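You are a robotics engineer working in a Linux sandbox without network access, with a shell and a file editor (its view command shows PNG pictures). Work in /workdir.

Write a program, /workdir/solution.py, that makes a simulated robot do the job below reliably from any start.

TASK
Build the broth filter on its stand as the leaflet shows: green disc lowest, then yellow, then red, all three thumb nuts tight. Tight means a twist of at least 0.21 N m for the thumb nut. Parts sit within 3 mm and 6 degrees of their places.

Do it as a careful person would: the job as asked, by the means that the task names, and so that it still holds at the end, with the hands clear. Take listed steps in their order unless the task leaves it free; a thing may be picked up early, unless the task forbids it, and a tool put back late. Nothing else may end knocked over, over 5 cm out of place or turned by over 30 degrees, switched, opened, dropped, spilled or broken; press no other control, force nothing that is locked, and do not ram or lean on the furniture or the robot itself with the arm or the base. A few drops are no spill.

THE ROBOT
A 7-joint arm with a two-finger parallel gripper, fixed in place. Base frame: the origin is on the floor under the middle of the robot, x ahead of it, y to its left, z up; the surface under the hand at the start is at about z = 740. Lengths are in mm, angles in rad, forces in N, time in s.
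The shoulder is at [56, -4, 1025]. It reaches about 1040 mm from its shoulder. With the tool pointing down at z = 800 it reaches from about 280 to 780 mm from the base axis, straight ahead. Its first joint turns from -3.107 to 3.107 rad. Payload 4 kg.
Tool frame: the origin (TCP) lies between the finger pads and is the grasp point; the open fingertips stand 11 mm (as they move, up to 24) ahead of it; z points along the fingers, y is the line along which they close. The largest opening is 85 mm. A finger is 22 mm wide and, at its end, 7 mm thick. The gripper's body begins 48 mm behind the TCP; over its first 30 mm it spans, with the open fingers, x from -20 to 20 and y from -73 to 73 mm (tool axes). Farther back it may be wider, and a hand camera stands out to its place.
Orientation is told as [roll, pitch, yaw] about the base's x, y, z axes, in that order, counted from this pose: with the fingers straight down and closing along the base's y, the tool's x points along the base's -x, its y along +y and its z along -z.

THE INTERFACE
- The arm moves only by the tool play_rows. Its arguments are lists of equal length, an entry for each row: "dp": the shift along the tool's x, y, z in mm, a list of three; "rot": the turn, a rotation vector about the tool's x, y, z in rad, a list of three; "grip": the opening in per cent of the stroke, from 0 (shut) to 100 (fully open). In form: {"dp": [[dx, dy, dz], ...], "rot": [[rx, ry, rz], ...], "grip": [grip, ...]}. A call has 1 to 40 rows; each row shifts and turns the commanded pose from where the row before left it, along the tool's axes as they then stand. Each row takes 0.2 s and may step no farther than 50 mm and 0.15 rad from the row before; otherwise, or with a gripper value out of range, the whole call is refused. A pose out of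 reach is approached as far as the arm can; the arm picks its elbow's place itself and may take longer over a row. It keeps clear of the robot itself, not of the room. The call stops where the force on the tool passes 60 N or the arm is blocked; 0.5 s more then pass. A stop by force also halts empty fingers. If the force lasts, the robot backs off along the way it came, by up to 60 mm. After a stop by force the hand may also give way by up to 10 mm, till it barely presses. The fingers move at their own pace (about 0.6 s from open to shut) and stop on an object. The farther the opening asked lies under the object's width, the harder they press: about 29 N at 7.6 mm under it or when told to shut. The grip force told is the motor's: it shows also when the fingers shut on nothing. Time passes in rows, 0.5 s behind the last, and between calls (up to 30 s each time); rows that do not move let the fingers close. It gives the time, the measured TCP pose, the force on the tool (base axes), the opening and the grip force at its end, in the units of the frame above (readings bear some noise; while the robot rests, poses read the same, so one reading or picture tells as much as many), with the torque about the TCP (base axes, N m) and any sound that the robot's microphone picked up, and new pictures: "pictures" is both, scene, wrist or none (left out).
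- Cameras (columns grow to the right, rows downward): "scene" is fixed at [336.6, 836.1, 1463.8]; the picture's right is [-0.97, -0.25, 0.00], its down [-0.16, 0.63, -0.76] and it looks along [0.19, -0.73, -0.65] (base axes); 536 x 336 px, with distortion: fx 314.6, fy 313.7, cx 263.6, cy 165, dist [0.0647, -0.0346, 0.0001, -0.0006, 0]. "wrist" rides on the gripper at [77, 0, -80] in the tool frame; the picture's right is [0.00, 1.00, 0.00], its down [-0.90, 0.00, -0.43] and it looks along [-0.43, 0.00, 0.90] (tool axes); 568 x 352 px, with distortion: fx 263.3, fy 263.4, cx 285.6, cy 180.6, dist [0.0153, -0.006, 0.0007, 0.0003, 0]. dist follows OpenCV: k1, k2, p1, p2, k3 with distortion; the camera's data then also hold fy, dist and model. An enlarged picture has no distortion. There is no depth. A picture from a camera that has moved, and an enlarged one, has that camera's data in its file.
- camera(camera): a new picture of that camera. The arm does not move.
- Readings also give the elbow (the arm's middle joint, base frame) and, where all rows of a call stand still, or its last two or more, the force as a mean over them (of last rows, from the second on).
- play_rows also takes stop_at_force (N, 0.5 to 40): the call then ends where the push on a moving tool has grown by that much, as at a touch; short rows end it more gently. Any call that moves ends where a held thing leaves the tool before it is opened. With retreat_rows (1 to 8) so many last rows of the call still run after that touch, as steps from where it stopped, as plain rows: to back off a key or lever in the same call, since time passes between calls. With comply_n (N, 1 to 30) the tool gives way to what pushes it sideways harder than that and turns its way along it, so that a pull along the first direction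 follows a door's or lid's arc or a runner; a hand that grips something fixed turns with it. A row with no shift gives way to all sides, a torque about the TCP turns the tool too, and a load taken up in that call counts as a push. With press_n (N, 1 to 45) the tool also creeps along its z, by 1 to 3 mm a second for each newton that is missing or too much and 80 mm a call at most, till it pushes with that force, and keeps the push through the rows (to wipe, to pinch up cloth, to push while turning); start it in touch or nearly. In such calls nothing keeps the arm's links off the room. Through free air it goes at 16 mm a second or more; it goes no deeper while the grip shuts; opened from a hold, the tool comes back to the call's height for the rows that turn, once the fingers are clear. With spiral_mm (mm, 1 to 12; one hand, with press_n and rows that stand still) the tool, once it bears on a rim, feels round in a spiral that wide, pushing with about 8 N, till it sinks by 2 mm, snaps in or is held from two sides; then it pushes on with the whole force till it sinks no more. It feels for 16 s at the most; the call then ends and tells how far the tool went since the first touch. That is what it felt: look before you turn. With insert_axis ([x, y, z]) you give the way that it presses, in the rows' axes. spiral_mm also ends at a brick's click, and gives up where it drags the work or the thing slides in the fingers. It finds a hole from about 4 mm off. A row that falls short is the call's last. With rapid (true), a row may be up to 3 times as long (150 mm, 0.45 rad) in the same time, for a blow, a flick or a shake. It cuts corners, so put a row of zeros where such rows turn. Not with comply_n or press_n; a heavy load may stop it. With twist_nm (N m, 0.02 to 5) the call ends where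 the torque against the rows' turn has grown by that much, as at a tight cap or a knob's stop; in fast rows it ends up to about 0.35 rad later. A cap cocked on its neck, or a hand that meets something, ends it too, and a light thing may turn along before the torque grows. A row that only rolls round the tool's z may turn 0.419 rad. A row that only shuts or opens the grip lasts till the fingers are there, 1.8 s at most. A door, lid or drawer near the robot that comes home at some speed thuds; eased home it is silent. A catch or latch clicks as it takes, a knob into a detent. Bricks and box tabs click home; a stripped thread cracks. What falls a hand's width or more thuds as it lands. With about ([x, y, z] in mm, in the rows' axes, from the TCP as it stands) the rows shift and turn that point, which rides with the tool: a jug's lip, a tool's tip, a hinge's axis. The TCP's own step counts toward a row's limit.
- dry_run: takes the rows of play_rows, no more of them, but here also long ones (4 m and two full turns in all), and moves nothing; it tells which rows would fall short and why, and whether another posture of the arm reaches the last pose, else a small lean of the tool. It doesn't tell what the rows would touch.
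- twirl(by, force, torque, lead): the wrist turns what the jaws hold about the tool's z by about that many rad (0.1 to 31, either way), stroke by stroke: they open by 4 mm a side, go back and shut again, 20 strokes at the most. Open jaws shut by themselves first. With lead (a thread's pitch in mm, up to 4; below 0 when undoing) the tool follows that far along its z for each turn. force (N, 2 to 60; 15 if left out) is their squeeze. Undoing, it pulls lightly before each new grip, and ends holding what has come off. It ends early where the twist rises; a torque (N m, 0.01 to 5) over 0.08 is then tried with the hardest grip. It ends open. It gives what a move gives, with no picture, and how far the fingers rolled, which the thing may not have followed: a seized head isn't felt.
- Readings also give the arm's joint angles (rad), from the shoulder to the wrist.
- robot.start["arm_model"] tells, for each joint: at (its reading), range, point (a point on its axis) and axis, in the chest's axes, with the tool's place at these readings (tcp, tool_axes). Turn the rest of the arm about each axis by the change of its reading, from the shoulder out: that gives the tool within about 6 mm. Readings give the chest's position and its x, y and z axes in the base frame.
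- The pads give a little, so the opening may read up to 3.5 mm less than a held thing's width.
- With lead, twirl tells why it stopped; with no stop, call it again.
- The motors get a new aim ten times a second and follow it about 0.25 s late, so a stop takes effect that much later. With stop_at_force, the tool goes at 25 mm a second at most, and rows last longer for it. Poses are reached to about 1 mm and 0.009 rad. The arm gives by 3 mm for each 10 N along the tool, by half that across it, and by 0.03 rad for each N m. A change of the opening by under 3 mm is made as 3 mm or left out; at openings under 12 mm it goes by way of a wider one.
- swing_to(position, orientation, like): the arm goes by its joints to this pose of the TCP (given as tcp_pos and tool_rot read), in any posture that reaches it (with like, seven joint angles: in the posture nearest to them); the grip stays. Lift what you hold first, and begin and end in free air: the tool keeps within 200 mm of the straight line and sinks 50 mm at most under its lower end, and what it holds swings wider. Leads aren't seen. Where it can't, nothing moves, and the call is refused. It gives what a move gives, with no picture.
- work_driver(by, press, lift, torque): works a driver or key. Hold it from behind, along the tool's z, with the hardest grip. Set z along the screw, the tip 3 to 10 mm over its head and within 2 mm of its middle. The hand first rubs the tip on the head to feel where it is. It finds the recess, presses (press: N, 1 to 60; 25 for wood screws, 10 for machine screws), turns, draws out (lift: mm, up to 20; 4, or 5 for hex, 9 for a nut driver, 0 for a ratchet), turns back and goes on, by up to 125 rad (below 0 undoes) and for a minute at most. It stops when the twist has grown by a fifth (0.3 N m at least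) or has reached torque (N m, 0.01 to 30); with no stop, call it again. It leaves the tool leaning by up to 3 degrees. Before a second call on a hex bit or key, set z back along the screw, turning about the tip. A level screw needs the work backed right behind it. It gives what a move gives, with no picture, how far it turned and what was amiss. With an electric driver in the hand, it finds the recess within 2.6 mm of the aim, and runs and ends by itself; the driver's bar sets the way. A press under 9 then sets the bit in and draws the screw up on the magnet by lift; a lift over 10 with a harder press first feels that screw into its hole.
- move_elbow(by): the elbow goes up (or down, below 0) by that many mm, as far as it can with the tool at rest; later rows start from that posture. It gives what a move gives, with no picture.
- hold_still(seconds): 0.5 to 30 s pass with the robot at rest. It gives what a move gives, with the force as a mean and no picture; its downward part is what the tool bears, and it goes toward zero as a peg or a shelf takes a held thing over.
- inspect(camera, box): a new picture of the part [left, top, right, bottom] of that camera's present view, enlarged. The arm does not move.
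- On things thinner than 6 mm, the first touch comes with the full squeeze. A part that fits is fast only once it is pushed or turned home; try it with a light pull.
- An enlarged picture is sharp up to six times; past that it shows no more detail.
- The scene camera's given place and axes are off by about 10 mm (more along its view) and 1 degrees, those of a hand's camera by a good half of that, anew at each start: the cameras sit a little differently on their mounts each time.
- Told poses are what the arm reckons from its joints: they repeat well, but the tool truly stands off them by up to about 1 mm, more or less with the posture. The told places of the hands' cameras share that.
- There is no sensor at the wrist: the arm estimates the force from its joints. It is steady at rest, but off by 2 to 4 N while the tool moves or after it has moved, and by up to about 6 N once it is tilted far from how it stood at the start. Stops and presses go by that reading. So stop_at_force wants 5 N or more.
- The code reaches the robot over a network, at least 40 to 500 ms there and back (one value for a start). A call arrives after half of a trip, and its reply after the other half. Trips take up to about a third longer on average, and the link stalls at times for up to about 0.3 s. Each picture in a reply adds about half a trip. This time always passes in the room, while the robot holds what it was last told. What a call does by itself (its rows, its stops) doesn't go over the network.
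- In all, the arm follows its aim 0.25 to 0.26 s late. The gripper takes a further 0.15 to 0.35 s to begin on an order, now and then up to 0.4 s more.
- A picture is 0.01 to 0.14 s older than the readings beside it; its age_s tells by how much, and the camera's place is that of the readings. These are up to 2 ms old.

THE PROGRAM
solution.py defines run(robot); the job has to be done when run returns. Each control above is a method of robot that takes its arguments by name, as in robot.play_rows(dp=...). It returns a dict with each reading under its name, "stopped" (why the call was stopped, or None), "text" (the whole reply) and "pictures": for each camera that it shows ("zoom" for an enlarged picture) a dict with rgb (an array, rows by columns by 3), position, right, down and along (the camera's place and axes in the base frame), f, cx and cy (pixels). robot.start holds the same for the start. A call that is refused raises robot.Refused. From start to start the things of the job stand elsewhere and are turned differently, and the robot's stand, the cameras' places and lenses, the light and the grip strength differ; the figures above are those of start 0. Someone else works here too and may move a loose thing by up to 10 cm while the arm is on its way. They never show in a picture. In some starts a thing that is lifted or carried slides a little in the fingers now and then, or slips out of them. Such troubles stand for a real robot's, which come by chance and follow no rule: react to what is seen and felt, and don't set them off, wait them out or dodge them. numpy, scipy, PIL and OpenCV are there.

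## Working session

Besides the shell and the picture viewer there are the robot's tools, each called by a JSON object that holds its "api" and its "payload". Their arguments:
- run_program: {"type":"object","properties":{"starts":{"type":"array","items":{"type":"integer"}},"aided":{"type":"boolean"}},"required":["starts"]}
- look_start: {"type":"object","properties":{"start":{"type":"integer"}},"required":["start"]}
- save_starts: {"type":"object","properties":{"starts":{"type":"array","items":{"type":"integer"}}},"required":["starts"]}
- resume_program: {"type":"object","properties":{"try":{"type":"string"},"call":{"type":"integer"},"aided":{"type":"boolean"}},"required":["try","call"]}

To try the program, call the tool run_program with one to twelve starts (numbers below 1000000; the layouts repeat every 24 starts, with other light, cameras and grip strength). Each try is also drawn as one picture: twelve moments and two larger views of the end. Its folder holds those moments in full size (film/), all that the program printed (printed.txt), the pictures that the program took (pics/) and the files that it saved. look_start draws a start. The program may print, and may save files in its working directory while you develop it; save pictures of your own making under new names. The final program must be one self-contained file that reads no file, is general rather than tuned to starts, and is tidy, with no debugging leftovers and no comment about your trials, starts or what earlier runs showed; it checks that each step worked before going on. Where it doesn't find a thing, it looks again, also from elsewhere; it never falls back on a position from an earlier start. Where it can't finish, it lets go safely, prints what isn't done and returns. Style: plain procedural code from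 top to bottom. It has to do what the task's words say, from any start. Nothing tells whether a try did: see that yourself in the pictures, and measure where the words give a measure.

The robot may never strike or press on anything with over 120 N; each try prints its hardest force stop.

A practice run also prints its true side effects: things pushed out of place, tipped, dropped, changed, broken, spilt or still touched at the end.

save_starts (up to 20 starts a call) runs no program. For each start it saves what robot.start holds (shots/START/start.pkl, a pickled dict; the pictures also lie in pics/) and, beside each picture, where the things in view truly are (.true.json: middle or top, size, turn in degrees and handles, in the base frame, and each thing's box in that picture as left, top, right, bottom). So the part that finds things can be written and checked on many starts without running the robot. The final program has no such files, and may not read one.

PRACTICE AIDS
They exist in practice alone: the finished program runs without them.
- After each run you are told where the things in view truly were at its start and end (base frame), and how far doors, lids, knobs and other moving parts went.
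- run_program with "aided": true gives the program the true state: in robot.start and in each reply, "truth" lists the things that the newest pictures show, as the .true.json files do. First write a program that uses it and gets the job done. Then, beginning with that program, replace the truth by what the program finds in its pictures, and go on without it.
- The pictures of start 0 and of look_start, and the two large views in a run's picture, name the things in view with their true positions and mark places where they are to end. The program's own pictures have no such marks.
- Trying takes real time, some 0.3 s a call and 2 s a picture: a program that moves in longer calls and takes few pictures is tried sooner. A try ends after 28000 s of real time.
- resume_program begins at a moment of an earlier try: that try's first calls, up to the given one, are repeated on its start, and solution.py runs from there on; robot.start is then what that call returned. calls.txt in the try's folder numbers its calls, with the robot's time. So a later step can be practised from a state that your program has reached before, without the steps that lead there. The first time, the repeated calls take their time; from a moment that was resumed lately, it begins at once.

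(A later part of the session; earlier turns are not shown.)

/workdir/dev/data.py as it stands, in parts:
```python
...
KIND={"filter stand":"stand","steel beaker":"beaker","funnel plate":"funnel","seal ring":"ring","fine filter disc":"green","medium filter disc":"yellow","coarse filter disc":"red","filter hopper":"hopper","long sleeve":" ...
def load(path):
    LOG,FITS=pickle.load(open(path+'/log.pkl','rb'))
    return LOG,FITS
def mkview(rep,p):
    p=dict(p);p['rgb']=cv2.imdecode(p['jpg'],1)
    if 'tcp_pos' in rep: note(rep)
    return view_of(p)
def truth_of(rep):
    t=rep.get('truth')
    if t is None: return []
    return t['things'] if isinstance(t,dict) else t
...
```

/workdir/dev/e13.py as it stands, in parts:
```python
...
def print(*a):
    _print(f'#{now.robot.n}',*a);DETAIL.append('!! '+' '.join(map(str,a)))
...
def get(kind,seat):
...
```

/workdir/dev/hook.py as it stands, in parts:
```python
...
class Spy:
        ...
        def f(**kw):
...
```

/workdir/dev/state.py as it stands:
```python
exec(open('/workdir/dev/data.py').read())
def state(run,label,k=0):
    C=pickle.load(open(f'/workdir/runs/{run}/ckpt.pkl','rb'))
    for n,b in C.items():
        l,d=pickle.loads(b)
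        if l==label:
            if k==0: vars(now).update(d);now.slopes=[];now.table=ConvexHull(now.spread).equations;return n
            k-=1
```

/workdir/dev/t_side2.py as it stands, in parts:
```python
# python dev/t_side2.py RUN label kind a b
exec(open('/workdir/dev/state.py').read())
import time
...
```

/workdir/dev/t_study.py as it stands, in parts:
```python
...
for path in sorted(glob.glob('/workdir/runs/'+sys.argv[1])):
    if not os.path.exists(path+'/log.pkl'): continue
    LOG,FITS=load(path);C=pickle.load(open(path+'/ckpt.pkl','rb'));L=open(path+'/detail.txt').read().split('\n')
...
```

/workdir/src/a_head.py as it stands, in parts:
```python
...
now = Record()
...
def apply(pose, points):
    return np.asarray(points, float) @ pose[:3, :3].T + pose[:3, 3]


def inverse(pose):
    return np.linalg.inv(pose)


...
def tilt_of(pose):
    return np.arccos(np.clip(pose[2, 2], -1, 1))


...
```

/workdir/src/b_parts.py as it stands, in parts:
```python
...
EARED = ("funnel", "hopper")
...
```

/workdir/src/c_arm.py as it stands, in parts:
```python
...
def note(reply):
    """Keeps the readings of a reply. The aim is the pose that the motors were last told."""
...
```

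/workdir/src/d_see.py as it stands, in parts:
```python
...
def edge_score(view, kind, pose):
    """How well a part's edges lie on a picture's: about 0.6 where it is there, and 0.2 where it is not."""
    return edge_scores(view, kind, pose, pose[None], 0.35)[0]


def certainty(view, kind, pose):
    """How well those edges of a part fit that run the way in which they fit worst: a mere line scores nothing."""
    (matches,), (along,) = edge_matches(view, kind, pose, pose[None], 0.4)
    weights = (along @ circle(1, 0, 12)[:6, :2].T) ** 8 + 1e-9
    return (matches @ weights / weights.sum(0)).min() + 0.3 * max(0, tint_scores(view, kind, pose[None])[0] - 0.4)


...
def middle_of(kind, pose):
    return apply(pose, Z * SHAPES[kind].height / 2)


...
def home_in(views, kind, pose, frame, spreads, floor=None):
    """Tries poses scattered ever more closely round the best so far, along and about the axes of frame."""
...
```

View /tmp/m.png

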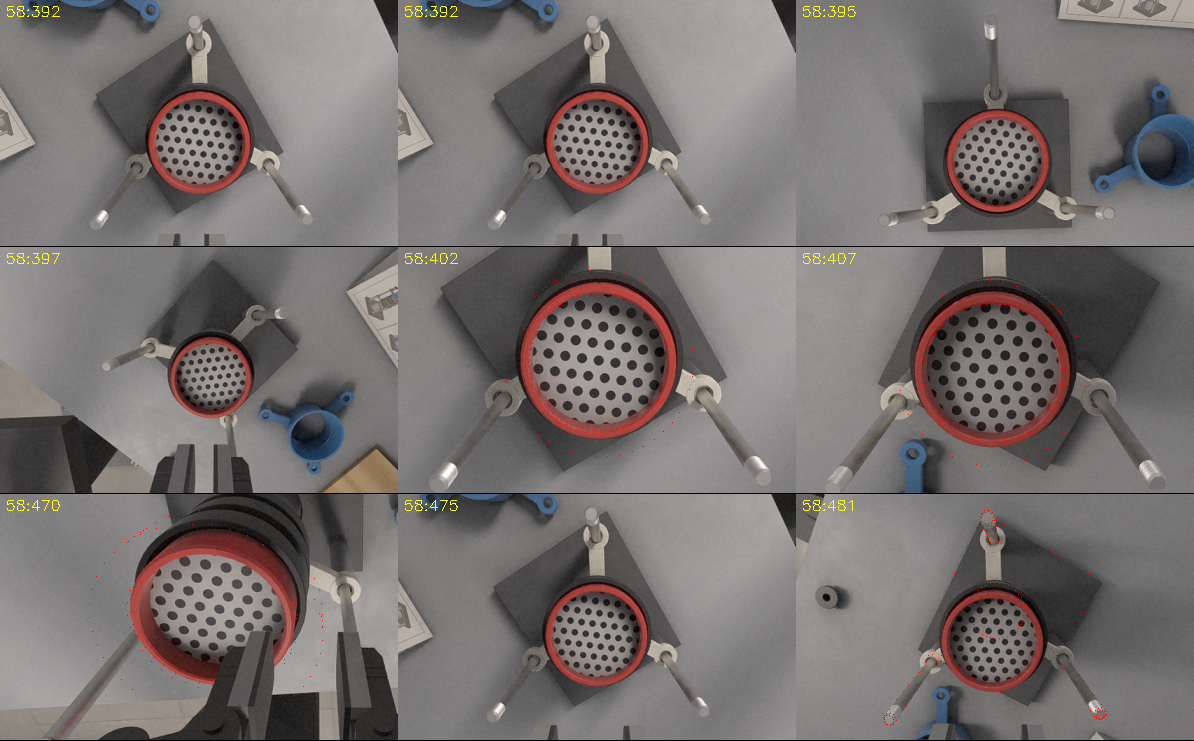

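```bash
cd /workdir && cat dev/falls.py | head -30; grep -n -B3 'conf beaker \[42' runs/046_start63/detail.txt | grep -o '^[0-9]*-   #[0-9]*' | head -12 | tr '\n' ' '; cat src/c_arm.py
```

```text
# natural and deliberate falls: height, and how many calls the recovery took
import glob,re,sys
for p in sorted(glob.glob('/workdir/runs/'+sys.argv[1])):
    L=open(p+'/detail.txt').read().split('\n');out=[]
    for i,l in enumerate(L):
        if 'not in the fingers' in l:
            prev=[x for x in L[max(0,i-3):i] if re.match(r'   #\d+',x)][-1];forced=any('DROP' in x for x in L[i-3:i])
            n=int(re.match(r'   #(\d+)',prev)[1]);z=float(re.search(r'p\[.*?, .*?, (.*?)\]',prev)[1])
            step=[x for x in L[:i] if x.startswith('==')][-1].split()[1]
            nxt=[int(x.split()[3]) for x in L[i:] if x.startswith('==') and int(x.split()[1])>int(step)]
            if not forced or len(sys.argv)>2: out.append(f"{'*'*forced}{l.split()[1][:-1]}@{z-740:.0f}:{nxt[0]-n if nxt else 'FAIL'}")
    if out: print(p.split('/')[-1],' '.join(out))
273-   #149 275-   #151 304-   #194 306-   #196 357-   #260 359-   #262 360-   #263 416-   #337 418-   #339 419-   #340 420-   #341 427-   #351 
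# ---------------------------------------------------------------- the arm

def note(reply):
    """Keeps the readings of a reply. The aim is the pose that the motors were last told."""
    now.pose = shift(reply["tcp_pos"])
    now.pose[:3, :3] = Rotation.from_euler("xyz", reply["tool_rot"]).as_matrix() @ np.diag([-1.0, 1, -1])
    now.aim = now.pose
    now.force = np.array(reply["contact_force"])
    now.twist = float(np.array(reply["wrist_torque"]) @ now.pose[:3, 2])
    now.gap = reply["finger_gap"]
    now.joints = np.array(reply["joint angles"])
    return reply


def learn_arm(start):
    """Takes the lengths of the arm's links from its model."""
    model = start["arm_model"]
    point = np.array(model["point"]) + start["chest position"]
    now.shoulder = np.array([point[0, 0], point[0, 1], point[1, 2]])
    now.upper, now.fore = np.linalg.norm(point[3] - point[1]), np.linalg.norm(point[5] - point[3])
    now.wrist = np.linalg.norm(np.array(model["tcp"]) + start["chest position"] - point[5])


def posture(pose, nearest=315):
    """The joint angles for a tool pose with the elbow up, or None where it is too near a limit or the robot's body."""
    wrist = pose[:3, 3] - now.wrist * pose[:3, 2] - now.shoulder
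    span = np.linalg.norm(wrist)
    cosine = (span ** 2 - now.upper ** 2 - now.fore ** 2) / (2 * now.upper * now.fore)
    if not np.cos(2.42) < cosine < np.cos(0.3) or np.hypot(pose[0, 3], pose[1, 3]) < nearest:
        return None
    q1, q4 = np.arctan2(wrist[1], wrist[0]), np.arccos(cosine)
    q2 = np.arccos(wrist[2] / span) - np.arctan2(now.fore * np.sin(q4), now.upper + now.fore * cosine)
    m = (turn(Z * q1) @ turn(Y * (q2 + q4))).T @ pose @ turn(Z * np.pi)
    q5, q6, q7 = -np.arctan2(m[1, 2], m[0, 2]), np.arccos(m[2, 2]), -np.arctan2(m[2, 1], -m[2, 0])
    if q2 < -0.3 or abs(q1) > 1.9 or abs(q5) > 1.7 or not 0.35 < q6 < 1.98 or abs(q7) > 2.8:
        return None
    return np.array([q1, q2, 0, q4, q5, q6, q7])


def arm_at(q):
    """The elbow's place and the tool's pose for joint angles."""
    elbow = (shift(now.shoulder) @ turn(Z * q[0]) @ turn(Y * q[1]) @ shift(Z * now.upper) @ turn(-Z * q[2]))
    tool = (elbow @ turn(Y * q[3]) @ shift(Z * now.fore) @ turn(-Z * q[4]) @ turn(Y * q[5])
            @ turn(-Z * (q[6] + np.pi)) @ shift(Z * now.wrist))
    return elbow[:3, 3], tool


def tip_reach(gap):
    """How far the fingertips stand ahead of the TCP at an opening."""
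    return np.sqrt(57.2 ** 2 - (gap / 2 - 5.2) ** 2) - 32.9


def mirrored(boxes):
    return np.array(boxes + [((a[0], -b[1], a[2]), (b[0], -a[1], b[2])) for a, b in boxes], float)


def finger_outline(gap):
    """What the camera sees of the fingers, as boxes in the tool frame: (low corner, high corner)."""
    tip, half = tip_reach(gap), gap / 2
    return mirrored([((-11, half, tip - 40), (11, half + 7, tip)), ((-9, half, tip - 40), (9, half + 12.5, tip - 6)),
                     ((-18, half, tip - 60), (18, half + 30, tip - 40))])


def finger_boxes(gap):
    """The room that the fingers take, whose backs widen like wedges."""
    tip, half = tip_reach(gap), gap / 2
    return mirrored([((-11, half, tip - 40), (11, half + 7, tip))]
                    + [((-9, half, tip - 40), (9, half + back, tip - up)) for up, back in ((6, 15), (15, 20), (27, 26))]
                    + [((-18, max(half - 12, 0), tip - 60), (18, half + 30, tip - 40)),
                       ((-18, 0, -105), (18, 60 + 13 * gap / STROKE, tip - 60))])


# The palm, the camera on its bracket, the housing behind it and the plug box on the far side.
HAND_BOXES = np.array([((-22, -40, -100), (22, 40, -48)), ((37, -14, -130), (98, 14, -81)),
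                       ((35, -47, -168), (82, 47, -135)), ((-54, -19, -125), (-30, 19, -84))], float)


def hand_corners(gap):
    boxes = np.vstack([finger_boxes(gap), HAND_BOXES])
    corners = [np.stack([boxes[:, i, 0], boxes[:, j, 1], boxes[:, k, 2]], 1)
               for i in (0, 1) for j in (0, 1) for k in (0, 1)]
    return np.vstack(corners + [circle(46, -now.wrist, 8)])


def obstacles(leaving_out=()):
    """Surface points of all known things that stand still."""
    clouds = [apply(t.pose, SHAPES[t.kind].cloud) for t in now.things
              if t is not now.held and not any(t is other for other in leaving_out)]
    return np.vstack(clouds + [np.zeros(3)])


def segment_distance(points, a, b):
    share = np.clip((points - a) @ (b - a) / ((b - a) @ (b - a)), 0, 1)
    return np.linalg.norm(points - a - share[:, None] * (b - a), axis=1).min()


def clearance(pose, gap, points, q=None, load=None):
    """How near the hand, its load (points in the tool frame) and the arm come to points."""
    local = apply(inverse(pose), points)
    room = min(60, segment_distance(local, -Z * 110, -Z * 250) - 39,
               segment_distance(local, -Z * 260, -Z * now.wrist) - 48)
    near = local[np.linalg.norm(local + Z * 40, axis=1) < 220]
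    boxes = np.vstack([finger_boxes(gap), HAND_BOXES])
    if load is not None:
        boxes = np.vstack([boxes, [(load.min(0), load.max(0))]])
    if len(near):
        outside = np.maximum(boxes[:, 0] - near[:, None], near[:, None] - boxes[:, 1])
        room = min(room, np.sqrt((np.maximum(outside, 0) ** 2).sum(2).min()))
    if q is not None:
        elbow = arm_at(q)[0]
        room = min(room, segment_distance(points, elbow, apply(pose, -Z * now.wrist)) - 65,
                   segment_distance(points, now.shoulder, elbow) - 70)
    return room


def overhang(pose, gap):
    """How far the hand stands out over the area that the things span, toward walls and leaflet."""
    return max(0.0, beyond(now.area, apply(pose, hand_corners(gap))).max())


def play(poses, gaps=None, **options):
    """Runs the tool through poses, with an opening for each. Returns why it was stopped, or None."""
    gaps = [now.opening] * len(poses) if gaps is None else gaps
    for first in range(0, len(poses), 40):
        path, now.opening = [now.aim] + poses[first:first + 40], gaps[first:first + 40][-1]
        steps = list(zip(path, path[1:]))
        reply = note(now.robot.play_rows(
            dp=[(a[:3, :3].T @ (b[:3, 3] - a[:3, 3])).round(4).tolist() for a, b in steps],
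            rot=[turn_between(a, b).round(6).tolist() for a, b in steps],
            grip=[100 * gap / STROKE for gap in gaps[first:first + 40]], **options))
        if now.held is not None:
            check_hold()
        if reply["stopped"]:
            return reply["stopped"]
        if "out of reach" not in reply["text"]:
            lag = np.linalg.norm(now.pose[:3, 3] - path[-1][:3, 3])
            now.aim = between(path[-1], now.pose, [0.3 / max(1.2, lag)])[0] if lag < 12 else now.pose
    return None


def paced(way, step):
    """Rows along a list of poses, at most step apart and eased in and out."""
    lengths = [max(np.linalg.norm(b[:3, 3] - a[:3, 3]) / step, np.linalg.norm(turn_between(a, b)) / 0.13, 1e-6)
               for a, b in zip(way, way[1:])]
    marks = np.r_[0, np.cumsum(lengths)]
    count = int(np.ceil(marks[-1])) + (1 if marks[-1] > 1 else 0)
    speeds = np.ones(count)
    speeds[[0, -1]] = 0.5
    rows = []
    for mark in np.cumsum(speeds) / speeds.sum() * marks[-1]:
        i = min(np.searchsorted(marks, mark), len(lengths)) - 1
        rows += between(way[i], way[i + 1], [(mark - marks[i]) / lengths[i]])
    return rows


def move(pose, step=30.0, **options):
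    """Goes straight to a pose. Returns why it was stopped, or None."""
    return play(paced([now.aim, pose], step), **options)


def feel_to(pose, force, step=5.0):
    """Goes gently to a pose. Tells whether it met something: the force reading is rough, so a touch has to repeat."""
    touch = None
    for _ in range(5):
        stopped = move(pose, step, stop_at_force=force)
        if not stopped:
            return False
        if "force" not in stopped or (touch is not None and is_near(now.pose, touch, 1.3)):
            break
        touch = now.pose
    return True


def set_gap(gap):
    play([now.aim], [float(np.clip(gap, 0, STROKE))])


def raised(pose, height):
    """The pose lifted to a height, and drawn toward the robot as far as its reach asks."""
    inward = unit((now.shoulder - pose[:3, 3]) * [1, 1, 0])
    for pull in (0, 20, -20, 40, -40, 70, -70, 100, 140, 180, 230):
        lifted = shift(Z * max(0, height - pose[2, 3]) + inward * pull) @ pose
        if posture(lifted) is not None:
            return lifted
    return None


def rise(by, step=30.0):
    """Goes up by so much, or by as much of it as the arm can."""
    for share in (1, 0.8, 0.6, 0.4):
        pose = raised(now.aim, now.aim[2, 3] + by * share)
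        if pose is not None:
            return move(pose, step)
    return move(shift(Z * by / 2) @ now.aim, step)


def straight_way(a, b):
    return between(a, b, np.linspace(0, 1, int(np.linalg.norm(b[:3, 3] - a[:3, 3]) / 9) + 2))


def joint_way(a, b):
    """Poses between two reachable ones, as the joints turn evenly."""
    qa, qb = posture(a), posture(b)
    count = int(np.abs(qb - qa).max() / 0.05 + np.linalg.norm(b[:3, 3] - a[:3, 3]) / 9) + 2
    return [arm_at(q)[1] for q in np.linspace(qa, qb, count)]


def load_points():
    return None if now.held is None else apply(now.in_hand, SHAPES[now.held.kind].cloud)


def spare_room(legs, gap, points, load, least):
    """By how much a way of three legs (up, across, down) stays farther from the things than it has to.

    A load also has to stay over the table, and clear of it.
    """
    start, goal = legs[0][0], legs[2][-1]
    near = [min(28.0, clearance(pose, gap, points, posture(pose), load)) - 3 for pose in (start, goal)]
    allowed = max(overhang(start, gap), overhang(goal, gap), 60) + 10
    spare = np.inf
    if load is not None:
        out = beyond(now.table, np.array(legs[0] + legs[1] + legs[2])[:, :3, 3])
        lows = [apply(pose, load)[:, 2].min() for pose in [start, goal] + legs[1]]
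        spare = min((max(out[0], out[-1], -30) + 10 - out.max()) / 5, min(lows) - min(lows[:2] + [TABLE + 30]) + 5)
    for number, leg in enumerate(legs):
        i = 0
        while i < len(leg) and spare > least:
            pose = leg[i]
            room = clearance(pose, gap, points, posture(pose), load)
            if room < min(near + [9]):
                return -np.inf
            wanted = (near[0], min(28, near[0] + apart(pose, start) / 5, near[1] + apart(pose, goal) / 5), near[1])[number]
            spare = min(spare, room - wanted, (allowed - overhang(pose, gap)) / 4,
                        pose[2, 3] - min(start[2, 3], goal[2, 3], TABLE + 170) + 12)
            i += max(1, int(room / 14))
    return spare


def way_between(start, goal, cruising=CRUISING):
    """The lowest way from one pose to another that keeps clear of the things, if need be nearer the robot, or None."""
    points, load, gap = obstacles(), load_points(), max(now.gap, now.opening)
    best = (-25, None)
    lowest = max(min(start[2, 3], goal[2, 3]), cruising if apart(start, goal) > 70 else 0)
    heights = np.arange(lowest, max(start[2, 3], goal[2, 3], 1170) + 40, 40)
    for pulls, height in product(((0, 0), (0, 90), (90, 0), (90, 90)), heights):
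        a, b = (raised(shift(unit((now.shoulder - p[:3, 3]) * [1, 1, 0]) * pull) @ p, height)
                for p, pull in zip((start, goal), pulls))
        if a is None or b is None:
            continue
        legs = [straight_way(start, a), joint_way(a, b), straight_way(b, goal)]
        spare = spare_room(legs, gap, points, load, best[0])
        if spare > best[0]:
            best = (spare, legs[0] + legs[1] + legs[2])
        if spare >= 0:
            break
    return best[1]


def way_to(goal, cruising):
    """A way to a pose, if need be by a detour to one side of its start or end."""
    way = way_between(now.aim, goal, cruising)
    for angle, end in product((0.2, -0.2, 0.4, -0.4), (now.aim, goal)):
        via = raised(shift(now.shoulder) @ turn(Z * angle) @ shift(-now.shoulder) @ end, TABLE + 200)
        if (way is None and via is not None and overhang(via, now.gap) < 60
                and clearance(via, max(now.gap, now.opening), obstacles(), posture(via), load_points()) > 28):
            there = way_between(now.aim, via)
            on = there and way_between(via, goal)
            way = on and there + on
    if way is None:
        raise NoWay("there is no clear way for the arm")
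    return way


def travel(goal, cruising=CRUISING):
    """Goes to a pose round or over the things. Where there is most room, a strayed elbow is put back up."""
    way, stopped = way_to(goal, cruising), None
    if abs(now.joints[2]) > 0.4:
        points, load = obstacles(), load_points()
        room = [clearance(pose, now.gap, points, None, load) for pose in way[::4]]
        if max(room) > 45:
            i = 4 * int(np.argmax(room))
            stopped = (i and play(paced(way[:i + 1], 42.0))) or swing(way[i])
            way = [now.aim] + way[min(i + 1, len(way) - 1):]
    stopped = stopped or play(paced(way, 42.0))
    if not stopped and not is_near(now.pose, goal, 8):
        stopped = swing(goal)
    if stopped:
        raise Trouble(f"the arm was stopped on its way ({stopped})")
    if not is_near(now.pose, goal, 15):
        raise NoWay("the arm fell short")
    lag = np.linalg.norm(now.pose[:3, 3] - now.aim[:3, 3])
    now.aim = between(now.pose, now.aim, [0.7 / max(0.7, lag)])[0]


def visits(poses):
    """Goes to one pose after the other, and passes over those that the arm cannot get to."""
    for pose in poses:
        try:
            travel(pose)
        except NoWay:
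            continue
        yield pose


def swing(pose):
    """Goes to a pose by the joints, with the elbow up, if that way is clear. Returns why it was stopped, or None."""
    goal, points, load = posture(pose), obstacles(), load_points()
    if goal is None or any(clearance(arm_at(q)[1], now.gap, points, q, load) < 20 for q in np.linspace(now.joints, goal, 30)):
        return None
    angles = Rotation.from_matrix(pose[:3, :3] @ np.diag([-1.0, 1, -1])).as_euler("xyz")
    try:
        reply = note(now.robot.swing_to(position=pose[:3, 3].tolist(), orientation=angles.tolist(),
                                        like=posture(pose).tolist()))
    except now.robot.Refused:
        return None
    if now.held is not None:
        check_hold()
    if is_near(now.pose, pose, 2.5):
        now.aim = pose
    return reply["stopped"]
```

```bash
cd /workdir && python dev/falls.py '04[1-6]*' ; python dev/falls.py '03[5-9]*'; python dev/pics.py 4 0.52 046_start63:147 :150 :152 :193 :195 :197 :261 :263
```

```text
043_start34 sleeve@123:62
043_start37 ring@351:46
043_start38 beaker@259:136
043_start39 beaker@120:26 ring@211:80 ring@347:169 ring@40:63 nut@192:FAIL
043_start41 ring@351:29
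043_start44 ring@350:73
035_start1 ring@71:24
035_start15 sleeve@192:FAIL sleeve@42:FAIL
035_start17 sleeve@267:33
035_start6 funnel@62:25 ring@72:32 ring@188:12
035_start7 nut@42:48
036_start14 ring@256:181 ring@255:130 ring@255:87
036_start17 funnel@315:15
036_start6 funnel@69:27 ring@71:18 nut@351:45 nut@330:157
039_start18 beaker@383:428 ring@72:24Traceback (most recent call last):
  File "/workdir/dev/falls.py", line 4, in <module>
    L=open(p+'/detail.txt').read().split('\n');out=[]
      ~~~~^^^^^^^^^^^^^^^^^
FileNotFoundError: [Errno 2] No such file or directory: '/workdir/runs/044_start48/detail.txt'
```

View /tmp/m.png

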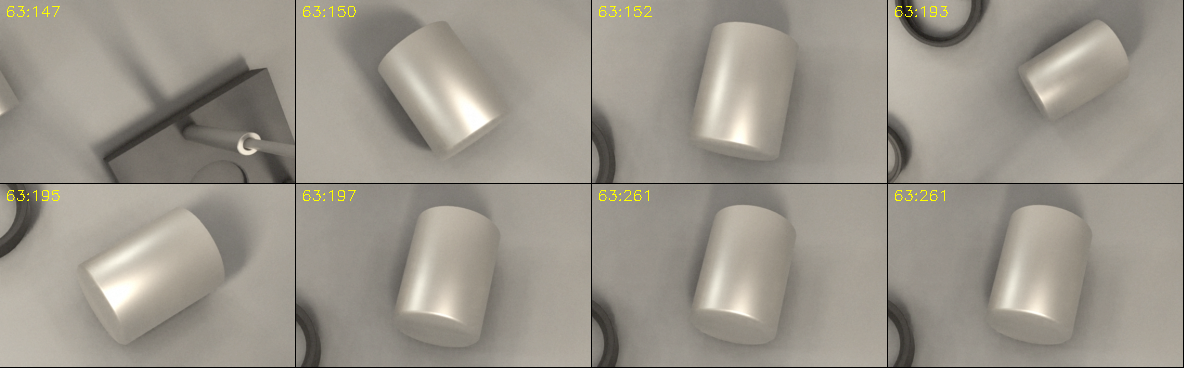

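```bash
cd /workdir && cat > dev/t_conf.py <<'E'
# python dev/t_conf.py 'RUN*' kinds : certainty of true and false confirms
exec(open('/workdir/dev/state.py').read())
import os
R={}
for p in sorted(glob.glob('/workdir/runs/'+sys.argv[1])):
    if not os.path.exists(p+'/log.pkl'): continue
    LOG,FITS=load(p);C={f[0]:f for f in FITS if f[1]=='conf' and f[2] in sys.argv[2:]}
    if not C: continue
    mounts=[(f[0],f[5]) for f in FITS if f[1]!='conf']
    for m,name,kw,rep,pics in LOG:
        if 'tcp_pos' in rep: note(rep)
        if m in C and pics and truth_of(rep):
            _,_,kind,pose,ok=C[m];now.mount=[x for n,x in mounts if n<=m][-1];now.doubt=1.5
            v=mkview(rep,list(pics.values())[-1]);mid=middle_of(kind,pose)
            true=any(KIND.get(t['name'])==kind and np.linalg.norm(np.array(t['centre'])-mid)<(26 if kind in EARED else 8) for t in truth_of(rep))
            best=home_in([v],kind,pose,np.eye(4),[1.5,1.5,0,.04,.04,.05])[0]
            R.setdefault((kind,true,tilt_of(pose)>0.02),[]).append((certainty(v,kind,best),edge_score(v,kind,best),p.split('/')[-1].replace('_start',':'),m))
for k,L in sorted(R.items()):
    c=np.array([l[0] for l in L]);e=np.array([l[1] for l in L])
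    print(k,len(L),'cert',np.percentile(c,[0,10,50,90,100]).round(2),'edge',np.percentile(e,[0,10,50,90,100]).round(2))
E
python dev/t_conf.py '04[136]*' beaker ring red green yellow nut washer; python dev/falls.py '046*'
```

```text
('beaker', False, np.False_) 14 cert [0.1  0.2  0.5  0.57 0.59] edge [0.14 0.27 0.52 0.57 0.58]
('beaker', False, np.True_) 50 cert [0.02 0.05 0.16 0.31 0.38] edge [0.07 0.14 0.26 0.43 0.63]
('beaker', True, np.False_) 2 cert [0.65 0.65 0.68 0.71 0.71] edge [0.69 0.7  0.72 0.75 0.76]
('beaker', True, np.True_) 28 cert [0.27 0.34 0.37 0.44 0.53] edge [0.43 0.44 0.51 0.52 0.56]
('green', True, np.False_) 1 cert [0.52 0.52 0.52 0.52 0.52] edge [0.6 0.6 0.6 0.6 0.6]
('nut', False, np.False_) 60 cert [0.35 0.47 0.57 0.62 0.67] edge [0.39 0.53 0.6  0.64 0.7 ]
('nut', False, np.True_) 91 cert [0.   0.01 0.15 0.46 0.62] edge [0.   0.09 0.33 0.58 0.65]
('red', True, np.False_) 2 cert [0.68 0.69 0.73 0.76 0.77] edge [0.71 0.72 0.74 0.76 0.77]
('ring', False, np.True_) 69 cert [0.02 0.02 0.07 0.36 0.44] edge [0.08 0.1  0.17 0.4  0.45]
('ring', True, np.False_) 7 cert [0.56 0.57 0.64 0.69 0.71] edge [0.58 0.63 0.7  0.73 0.73]
('ring', True, np.True_) 7 cert [0.36 0.36 0.61 0.64 0.66] edge [0.42 0.44 0.68 0.7  0.7 ]
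('washer', False, np.False_) 20 cert [0.   0.61 0.74 0.8  0.81] edge [0.   0.66 0.77 0.8  0.84]
('washer', False, np.True_) 25 cert [0.   0.   0.06 0.29 0.64] edge [0.   0.   0.19 0.55 0.71]
('washer', True, np.False_) 40 cert [0.   0.71 0.74 0.83 0.85] edge [0.   0.74 0.77 0.82 0.86]
('washer', True, np.True_) 6 cert [0.11 0.24 0.66 0.7  0.73] edge [0.38 0.45 0.71 0.74 0.75]
('yellow', True, np.False_) 2 cert [0.74 0.74 0.75 0.76 0.76] edge [0.78 0.78 0.78 0.79 0.79]
046_start57 funnel@111:40 ring@350:61
046_start58 ring@299:FAIL
046_start63 beaker@119:FAIL
```

```bash
cd /workdir && cat > dev/t_slide.py <<'E'
# how far held parts truly slid in the fingers, by kind (from truth beside in-hand pictures)
exec(open('/workdir/dev/data.py').read())
import os,collections
R=collections.defaultdict(list);N=collections.Counter()
W={'ring':(4,8),'sleeve':(16,19),'beaker':(62,66),'funnel':(70,73),'green':(70,73),'yellow':(70,73),'red':(70,73),'washer':(20,23),'nut':(26,29),'hopper':(3,8)}
for p in sorted(glob.glob('/workdir/runs/0[34][1-9]*')):
    if not os.path.exists(p+'/log.pkl') or p.split('/')[-1][:3] not in('035','036','039','043','046'): continue
    LOG,_=load(p);held=None;last=[];shut=False
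    for m,name,kw,rep,pics in LOG:
        if 'tcp_pos' in rep: note(rep)
        if name=='play_rows':
            s=kw['grip'][-1]==0 and now.gap>2
            if s and not shut and len(kw['grip'])==1:
                c=[t for t in last if t['name'] in KIND and KIND[t['name']] in W and W[KIND[t['name']]][0]<now.gap<W[KIND[t['name']]][1] and np.linalg.norm(np.array(t['centre'])-now.pose[:3,3])<60 and t['tilt']<3]
                if c:
                    t=min(c,key=lambda t:np.linalg.norm(np.array(t['centre'])-now.pose[:3,3]));held=[t['name'],apply(inverse(now.pose),np.array(t['centre'])),now.pose[:3,:3].T@Z,0,0,0]
            if held and not s:
                k=KIND[held[0]]
                if held[5]>=2:
                    N[k]+=1
                    if held[3]>2.2 or held[4]>3: R[k].append((round(held[3]),round(held[4])))
                held=None
            shut=s
        if pics:
            last=truth_of(rep)
            if held:
                c=[t for t in last if t['name']==held[0] and np.linalg.norm(np.array(t['centre'])-apply(now.pose,held[1]))<25]
                if c:
                    d=(apply(now.pose,held[1])-np.array(c[0]['centre']))[2];tl=abs(c[0]['tilt']-np.degrees(np.arccos(min(1,(now.pose[:3,:3]@held[2])[2]))))
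                    held[3]=max(held[3],d);held[4]=max(held[4],tl);held[5]+=1
for k in N: print(k,N[k],sorted(R[k]))
E
python dev/t_slide.py
```

```text
sleeve 134 [(19, 0), (25, 1), (25, 2)]
beaker 53 [(2, 0), (3, 1)]
funnel 42 [(7, 0)]
ring 162 [(2, 6), (3, 2), (3, 5), (4, 3), (4, 11), (5, 8), (5, 8), (5, 11), (5, 11), (6, 9), (7, 11), (7, 13), (7, 13), (9, 10), (9, 14), (9, 18), (10, 15), (10, 26)]
green 41 [(4, 0), (6, 0)]
yellow 40 [(2, 0), (4, 0), (4, 0), (4, 0)]
red 39 [(11, 3)]
hopper 32 [(0, 3), (3, 1), (5, 1)]
washer 62 [(1, 4), (1, 5)]
```

```bash
cd /workdir && cp -r src src_046 && grep -n 'GRIPS\[\|grasp_of\|"ring"\|now.grip' src/*.py | cut -c1-175; cat src/a_head.py | sed -n 1,60p
```

```text
src/b_parts.py:56:    "ring": shape([turned([(38.5, 0), (41.5, 0), (41.5, 18), (38.5, 18), (36.6, 16), (36.6, 10.5),
src/b_parts.py:80:STACKED = ("green", "yellow", "red", "ring")
src/b_parts.py:83:NEEDED = {"stand": 1, "sleeve": 3, "beaker": 1, "funnel": 1, "ring": 4, "green": 1, "yellow": 1, "red": 1,
src/e_find.py:139:    elif kind == "ring":
src/e_find.py:351:    radius, low, high = {"washer": (8, 2, 6), "nut": (10, 7, 14), "ring": (39, 4, 14), "hopper": (35, 10, 40),
src/e_find.py:356:    low, high = {"washer": (-0.25, 9), "funnel": (-0.25, 9), "nut": (-9, 0.15), "ring": (-9, -0.3)}.get(kind, (-9, 9))
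src/f_look.py:6:BIG = ("red", "green", "yellow", "hopper", "funnel", "block", "stand", "ring", "beaker")
src/f_look.py:47:    for kind in ("red", "green", "yellow", "hopper", "funnel", "ring", "block"):
src/f_look.py:48:        chart, least = coarse if kind == "block" else fine, 1.18 if kind in ("ring", "block") else 0.5
src/g_grasp.py:13:         "ring": grip(6.5, 22, 11.6, 13, offset=38.2), "hopper": grip(5, 22, 37, 46, offset=35.1, roll=0.245),
src/g_grasp.py:20:def grasp_of(kind, side, lean):
src/g_grasp.py:22:    hold = GRIPS[kind]
src/g_grasp.py:67:        options.append((hand_cost(way, GRIPS[kind].opening, points), seat @ turn(Z * spin)))
src/g_grasp.py:75:        for side in (1, -1) if GRIPS[kind].offset else (1,):
src/g_grasp.py:77:                grasp = turn(Z * np.radians(spin)) @ grasp_of(kind, side, lean)
src/g_grasp.py:79:                cost = hand_cost(way, GRIPS[kind].opening, points) + 14 * abs(lean)
src/g_grasp.py:98:    kind, hold, over = thing.kind, GRIPS[thing.kind], tilt_of(thing.pose) > 2.8
src/g_grasp.py:172:            corners = np.vstack([hand_corners(now.grip.width), hand_corners(now.grip.opening)])
src/g_grasp.py:175:            cost = hand_cost([pose, shift(Z * 45) @ pose], now.grip.opening, points)
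src/g_grasp.py:176:            cost += 8 * allowed ** 2 + 60 * max(0, lean - allowed - 0.9) if now.grip is BY_EAR else 60 * (lean - allowed)
src/h_skills.py:19:    thing, width = now.held, now.grip.width
src/h_skills.py:30:    frame = shift(apply(pose, Z * GRIPS[kind].waist))
src/h_skills.py:37:    line = np.vstack([circle(GRIPS[kind].offset, height, 72) for height in np.linspace(0, SHAPES[kind].height, 20)])
src/h_skills.py:47:    freedom = np.r_[2, 0.7, 1, turning * np.array([0.04 if kind == "ring" else 0.01, 0.06, 0.06 * (kind in EARED)])]
src/h_skills.py:63:    spreads = [0.1 * ticks[-1], 1.5 if GRIPS[kind].offset else 0.3, 0.1 * ticks[-1], 0.06 * bool(GRIPS[kind].offset), 0.08, 0]
src/h_skills.py:73:    if now.grip is BY_EAR:
src/h_skills.py:82:        guesses = (pose, slid, home_in([view], kind, pose, frame, [3, 0.3, 3, 0.08 * (kind == "ring"), 0.15, 0])[0])
src/h_skills.py:114:    kind, hold = thing.kind, GRIPS[thing.kind]
src/h_skills.py:148:    now.held, now.grip = thing, hold
src/h_skills.py:160:    thing, hold, now.held = now.held, now.grip, None
src/i_nuts.py:14:    return shift(place) @ turn(Z * (wrench_heading(nut.seat) + swivel)) @ grasp_of("nut", 1, 0)
src/z_run.py:21:        order += [(kind, Z * level), ("ring", Z * (level + 18.3))]
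"""Builds the broth filter on its stand, in the order of the leaflet.

Lengths are in mm, angles in rad, forces in N. A pose is a 4 x 4 matrix in the base frame.
A part's own frame lies in the middle of its underside, with z up along its axis.
"""
from collections import Counter
from contextlib import suppress
from itertools import chain, compress, product
from types import SimpleNamespace as Record

import cv2
import numpy as np
from scipy.optimize import least_squares
from scipy.spatial import ConvexHull, cKDTree
from scipy.spatial.transform import Rotation

X, Y, Z = np.eye(3)
TABLE = 740.0
CRUISING = TABLE + 190
ROD_CIRCLE, ROD_TOP, PLATE_TOP, RECESS_FLOOR = 76.0, 268.0, 24.0, 18.0
BLOCK, BLOCK_TOP = (164.0, 124.0), 12.0
RODS = [ROD_CIRCLE * np.array([np.cos(a), np.sin(a), 0.0]) for a in np.radians([0, 120, 240])]
STROKE = 85.0

# All that the program knows at the moment: the arm's readings, the things, what is held.
now = Record()


class Trouble(Exception):
    """A step did not work out."""


class NoWay(Trouble):
    """The arm cannot get to a pose."""


class NotFound(Trouble):
    """A part is seen nowhere on the table."""


# ---------------------------------------------------------------- poses

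def unit(v):
    return v / np.maximum(np.linalg.norm(v, axis=-1, keepdims=True), 1e-9)


def shift(v):
    pose = np.eye(4)
    pose[:3, 3] = v
    return pose


def turn(rotvec):
    pose = np.eye(4)
    pose[:3, :3] = cv2.Rodrigues(np.asarray(rotvec, float))[0]
    return pose


def turn_between(a, b):
    """The rotation vector, in the axes of pose a, that turns it into pose b."""
```

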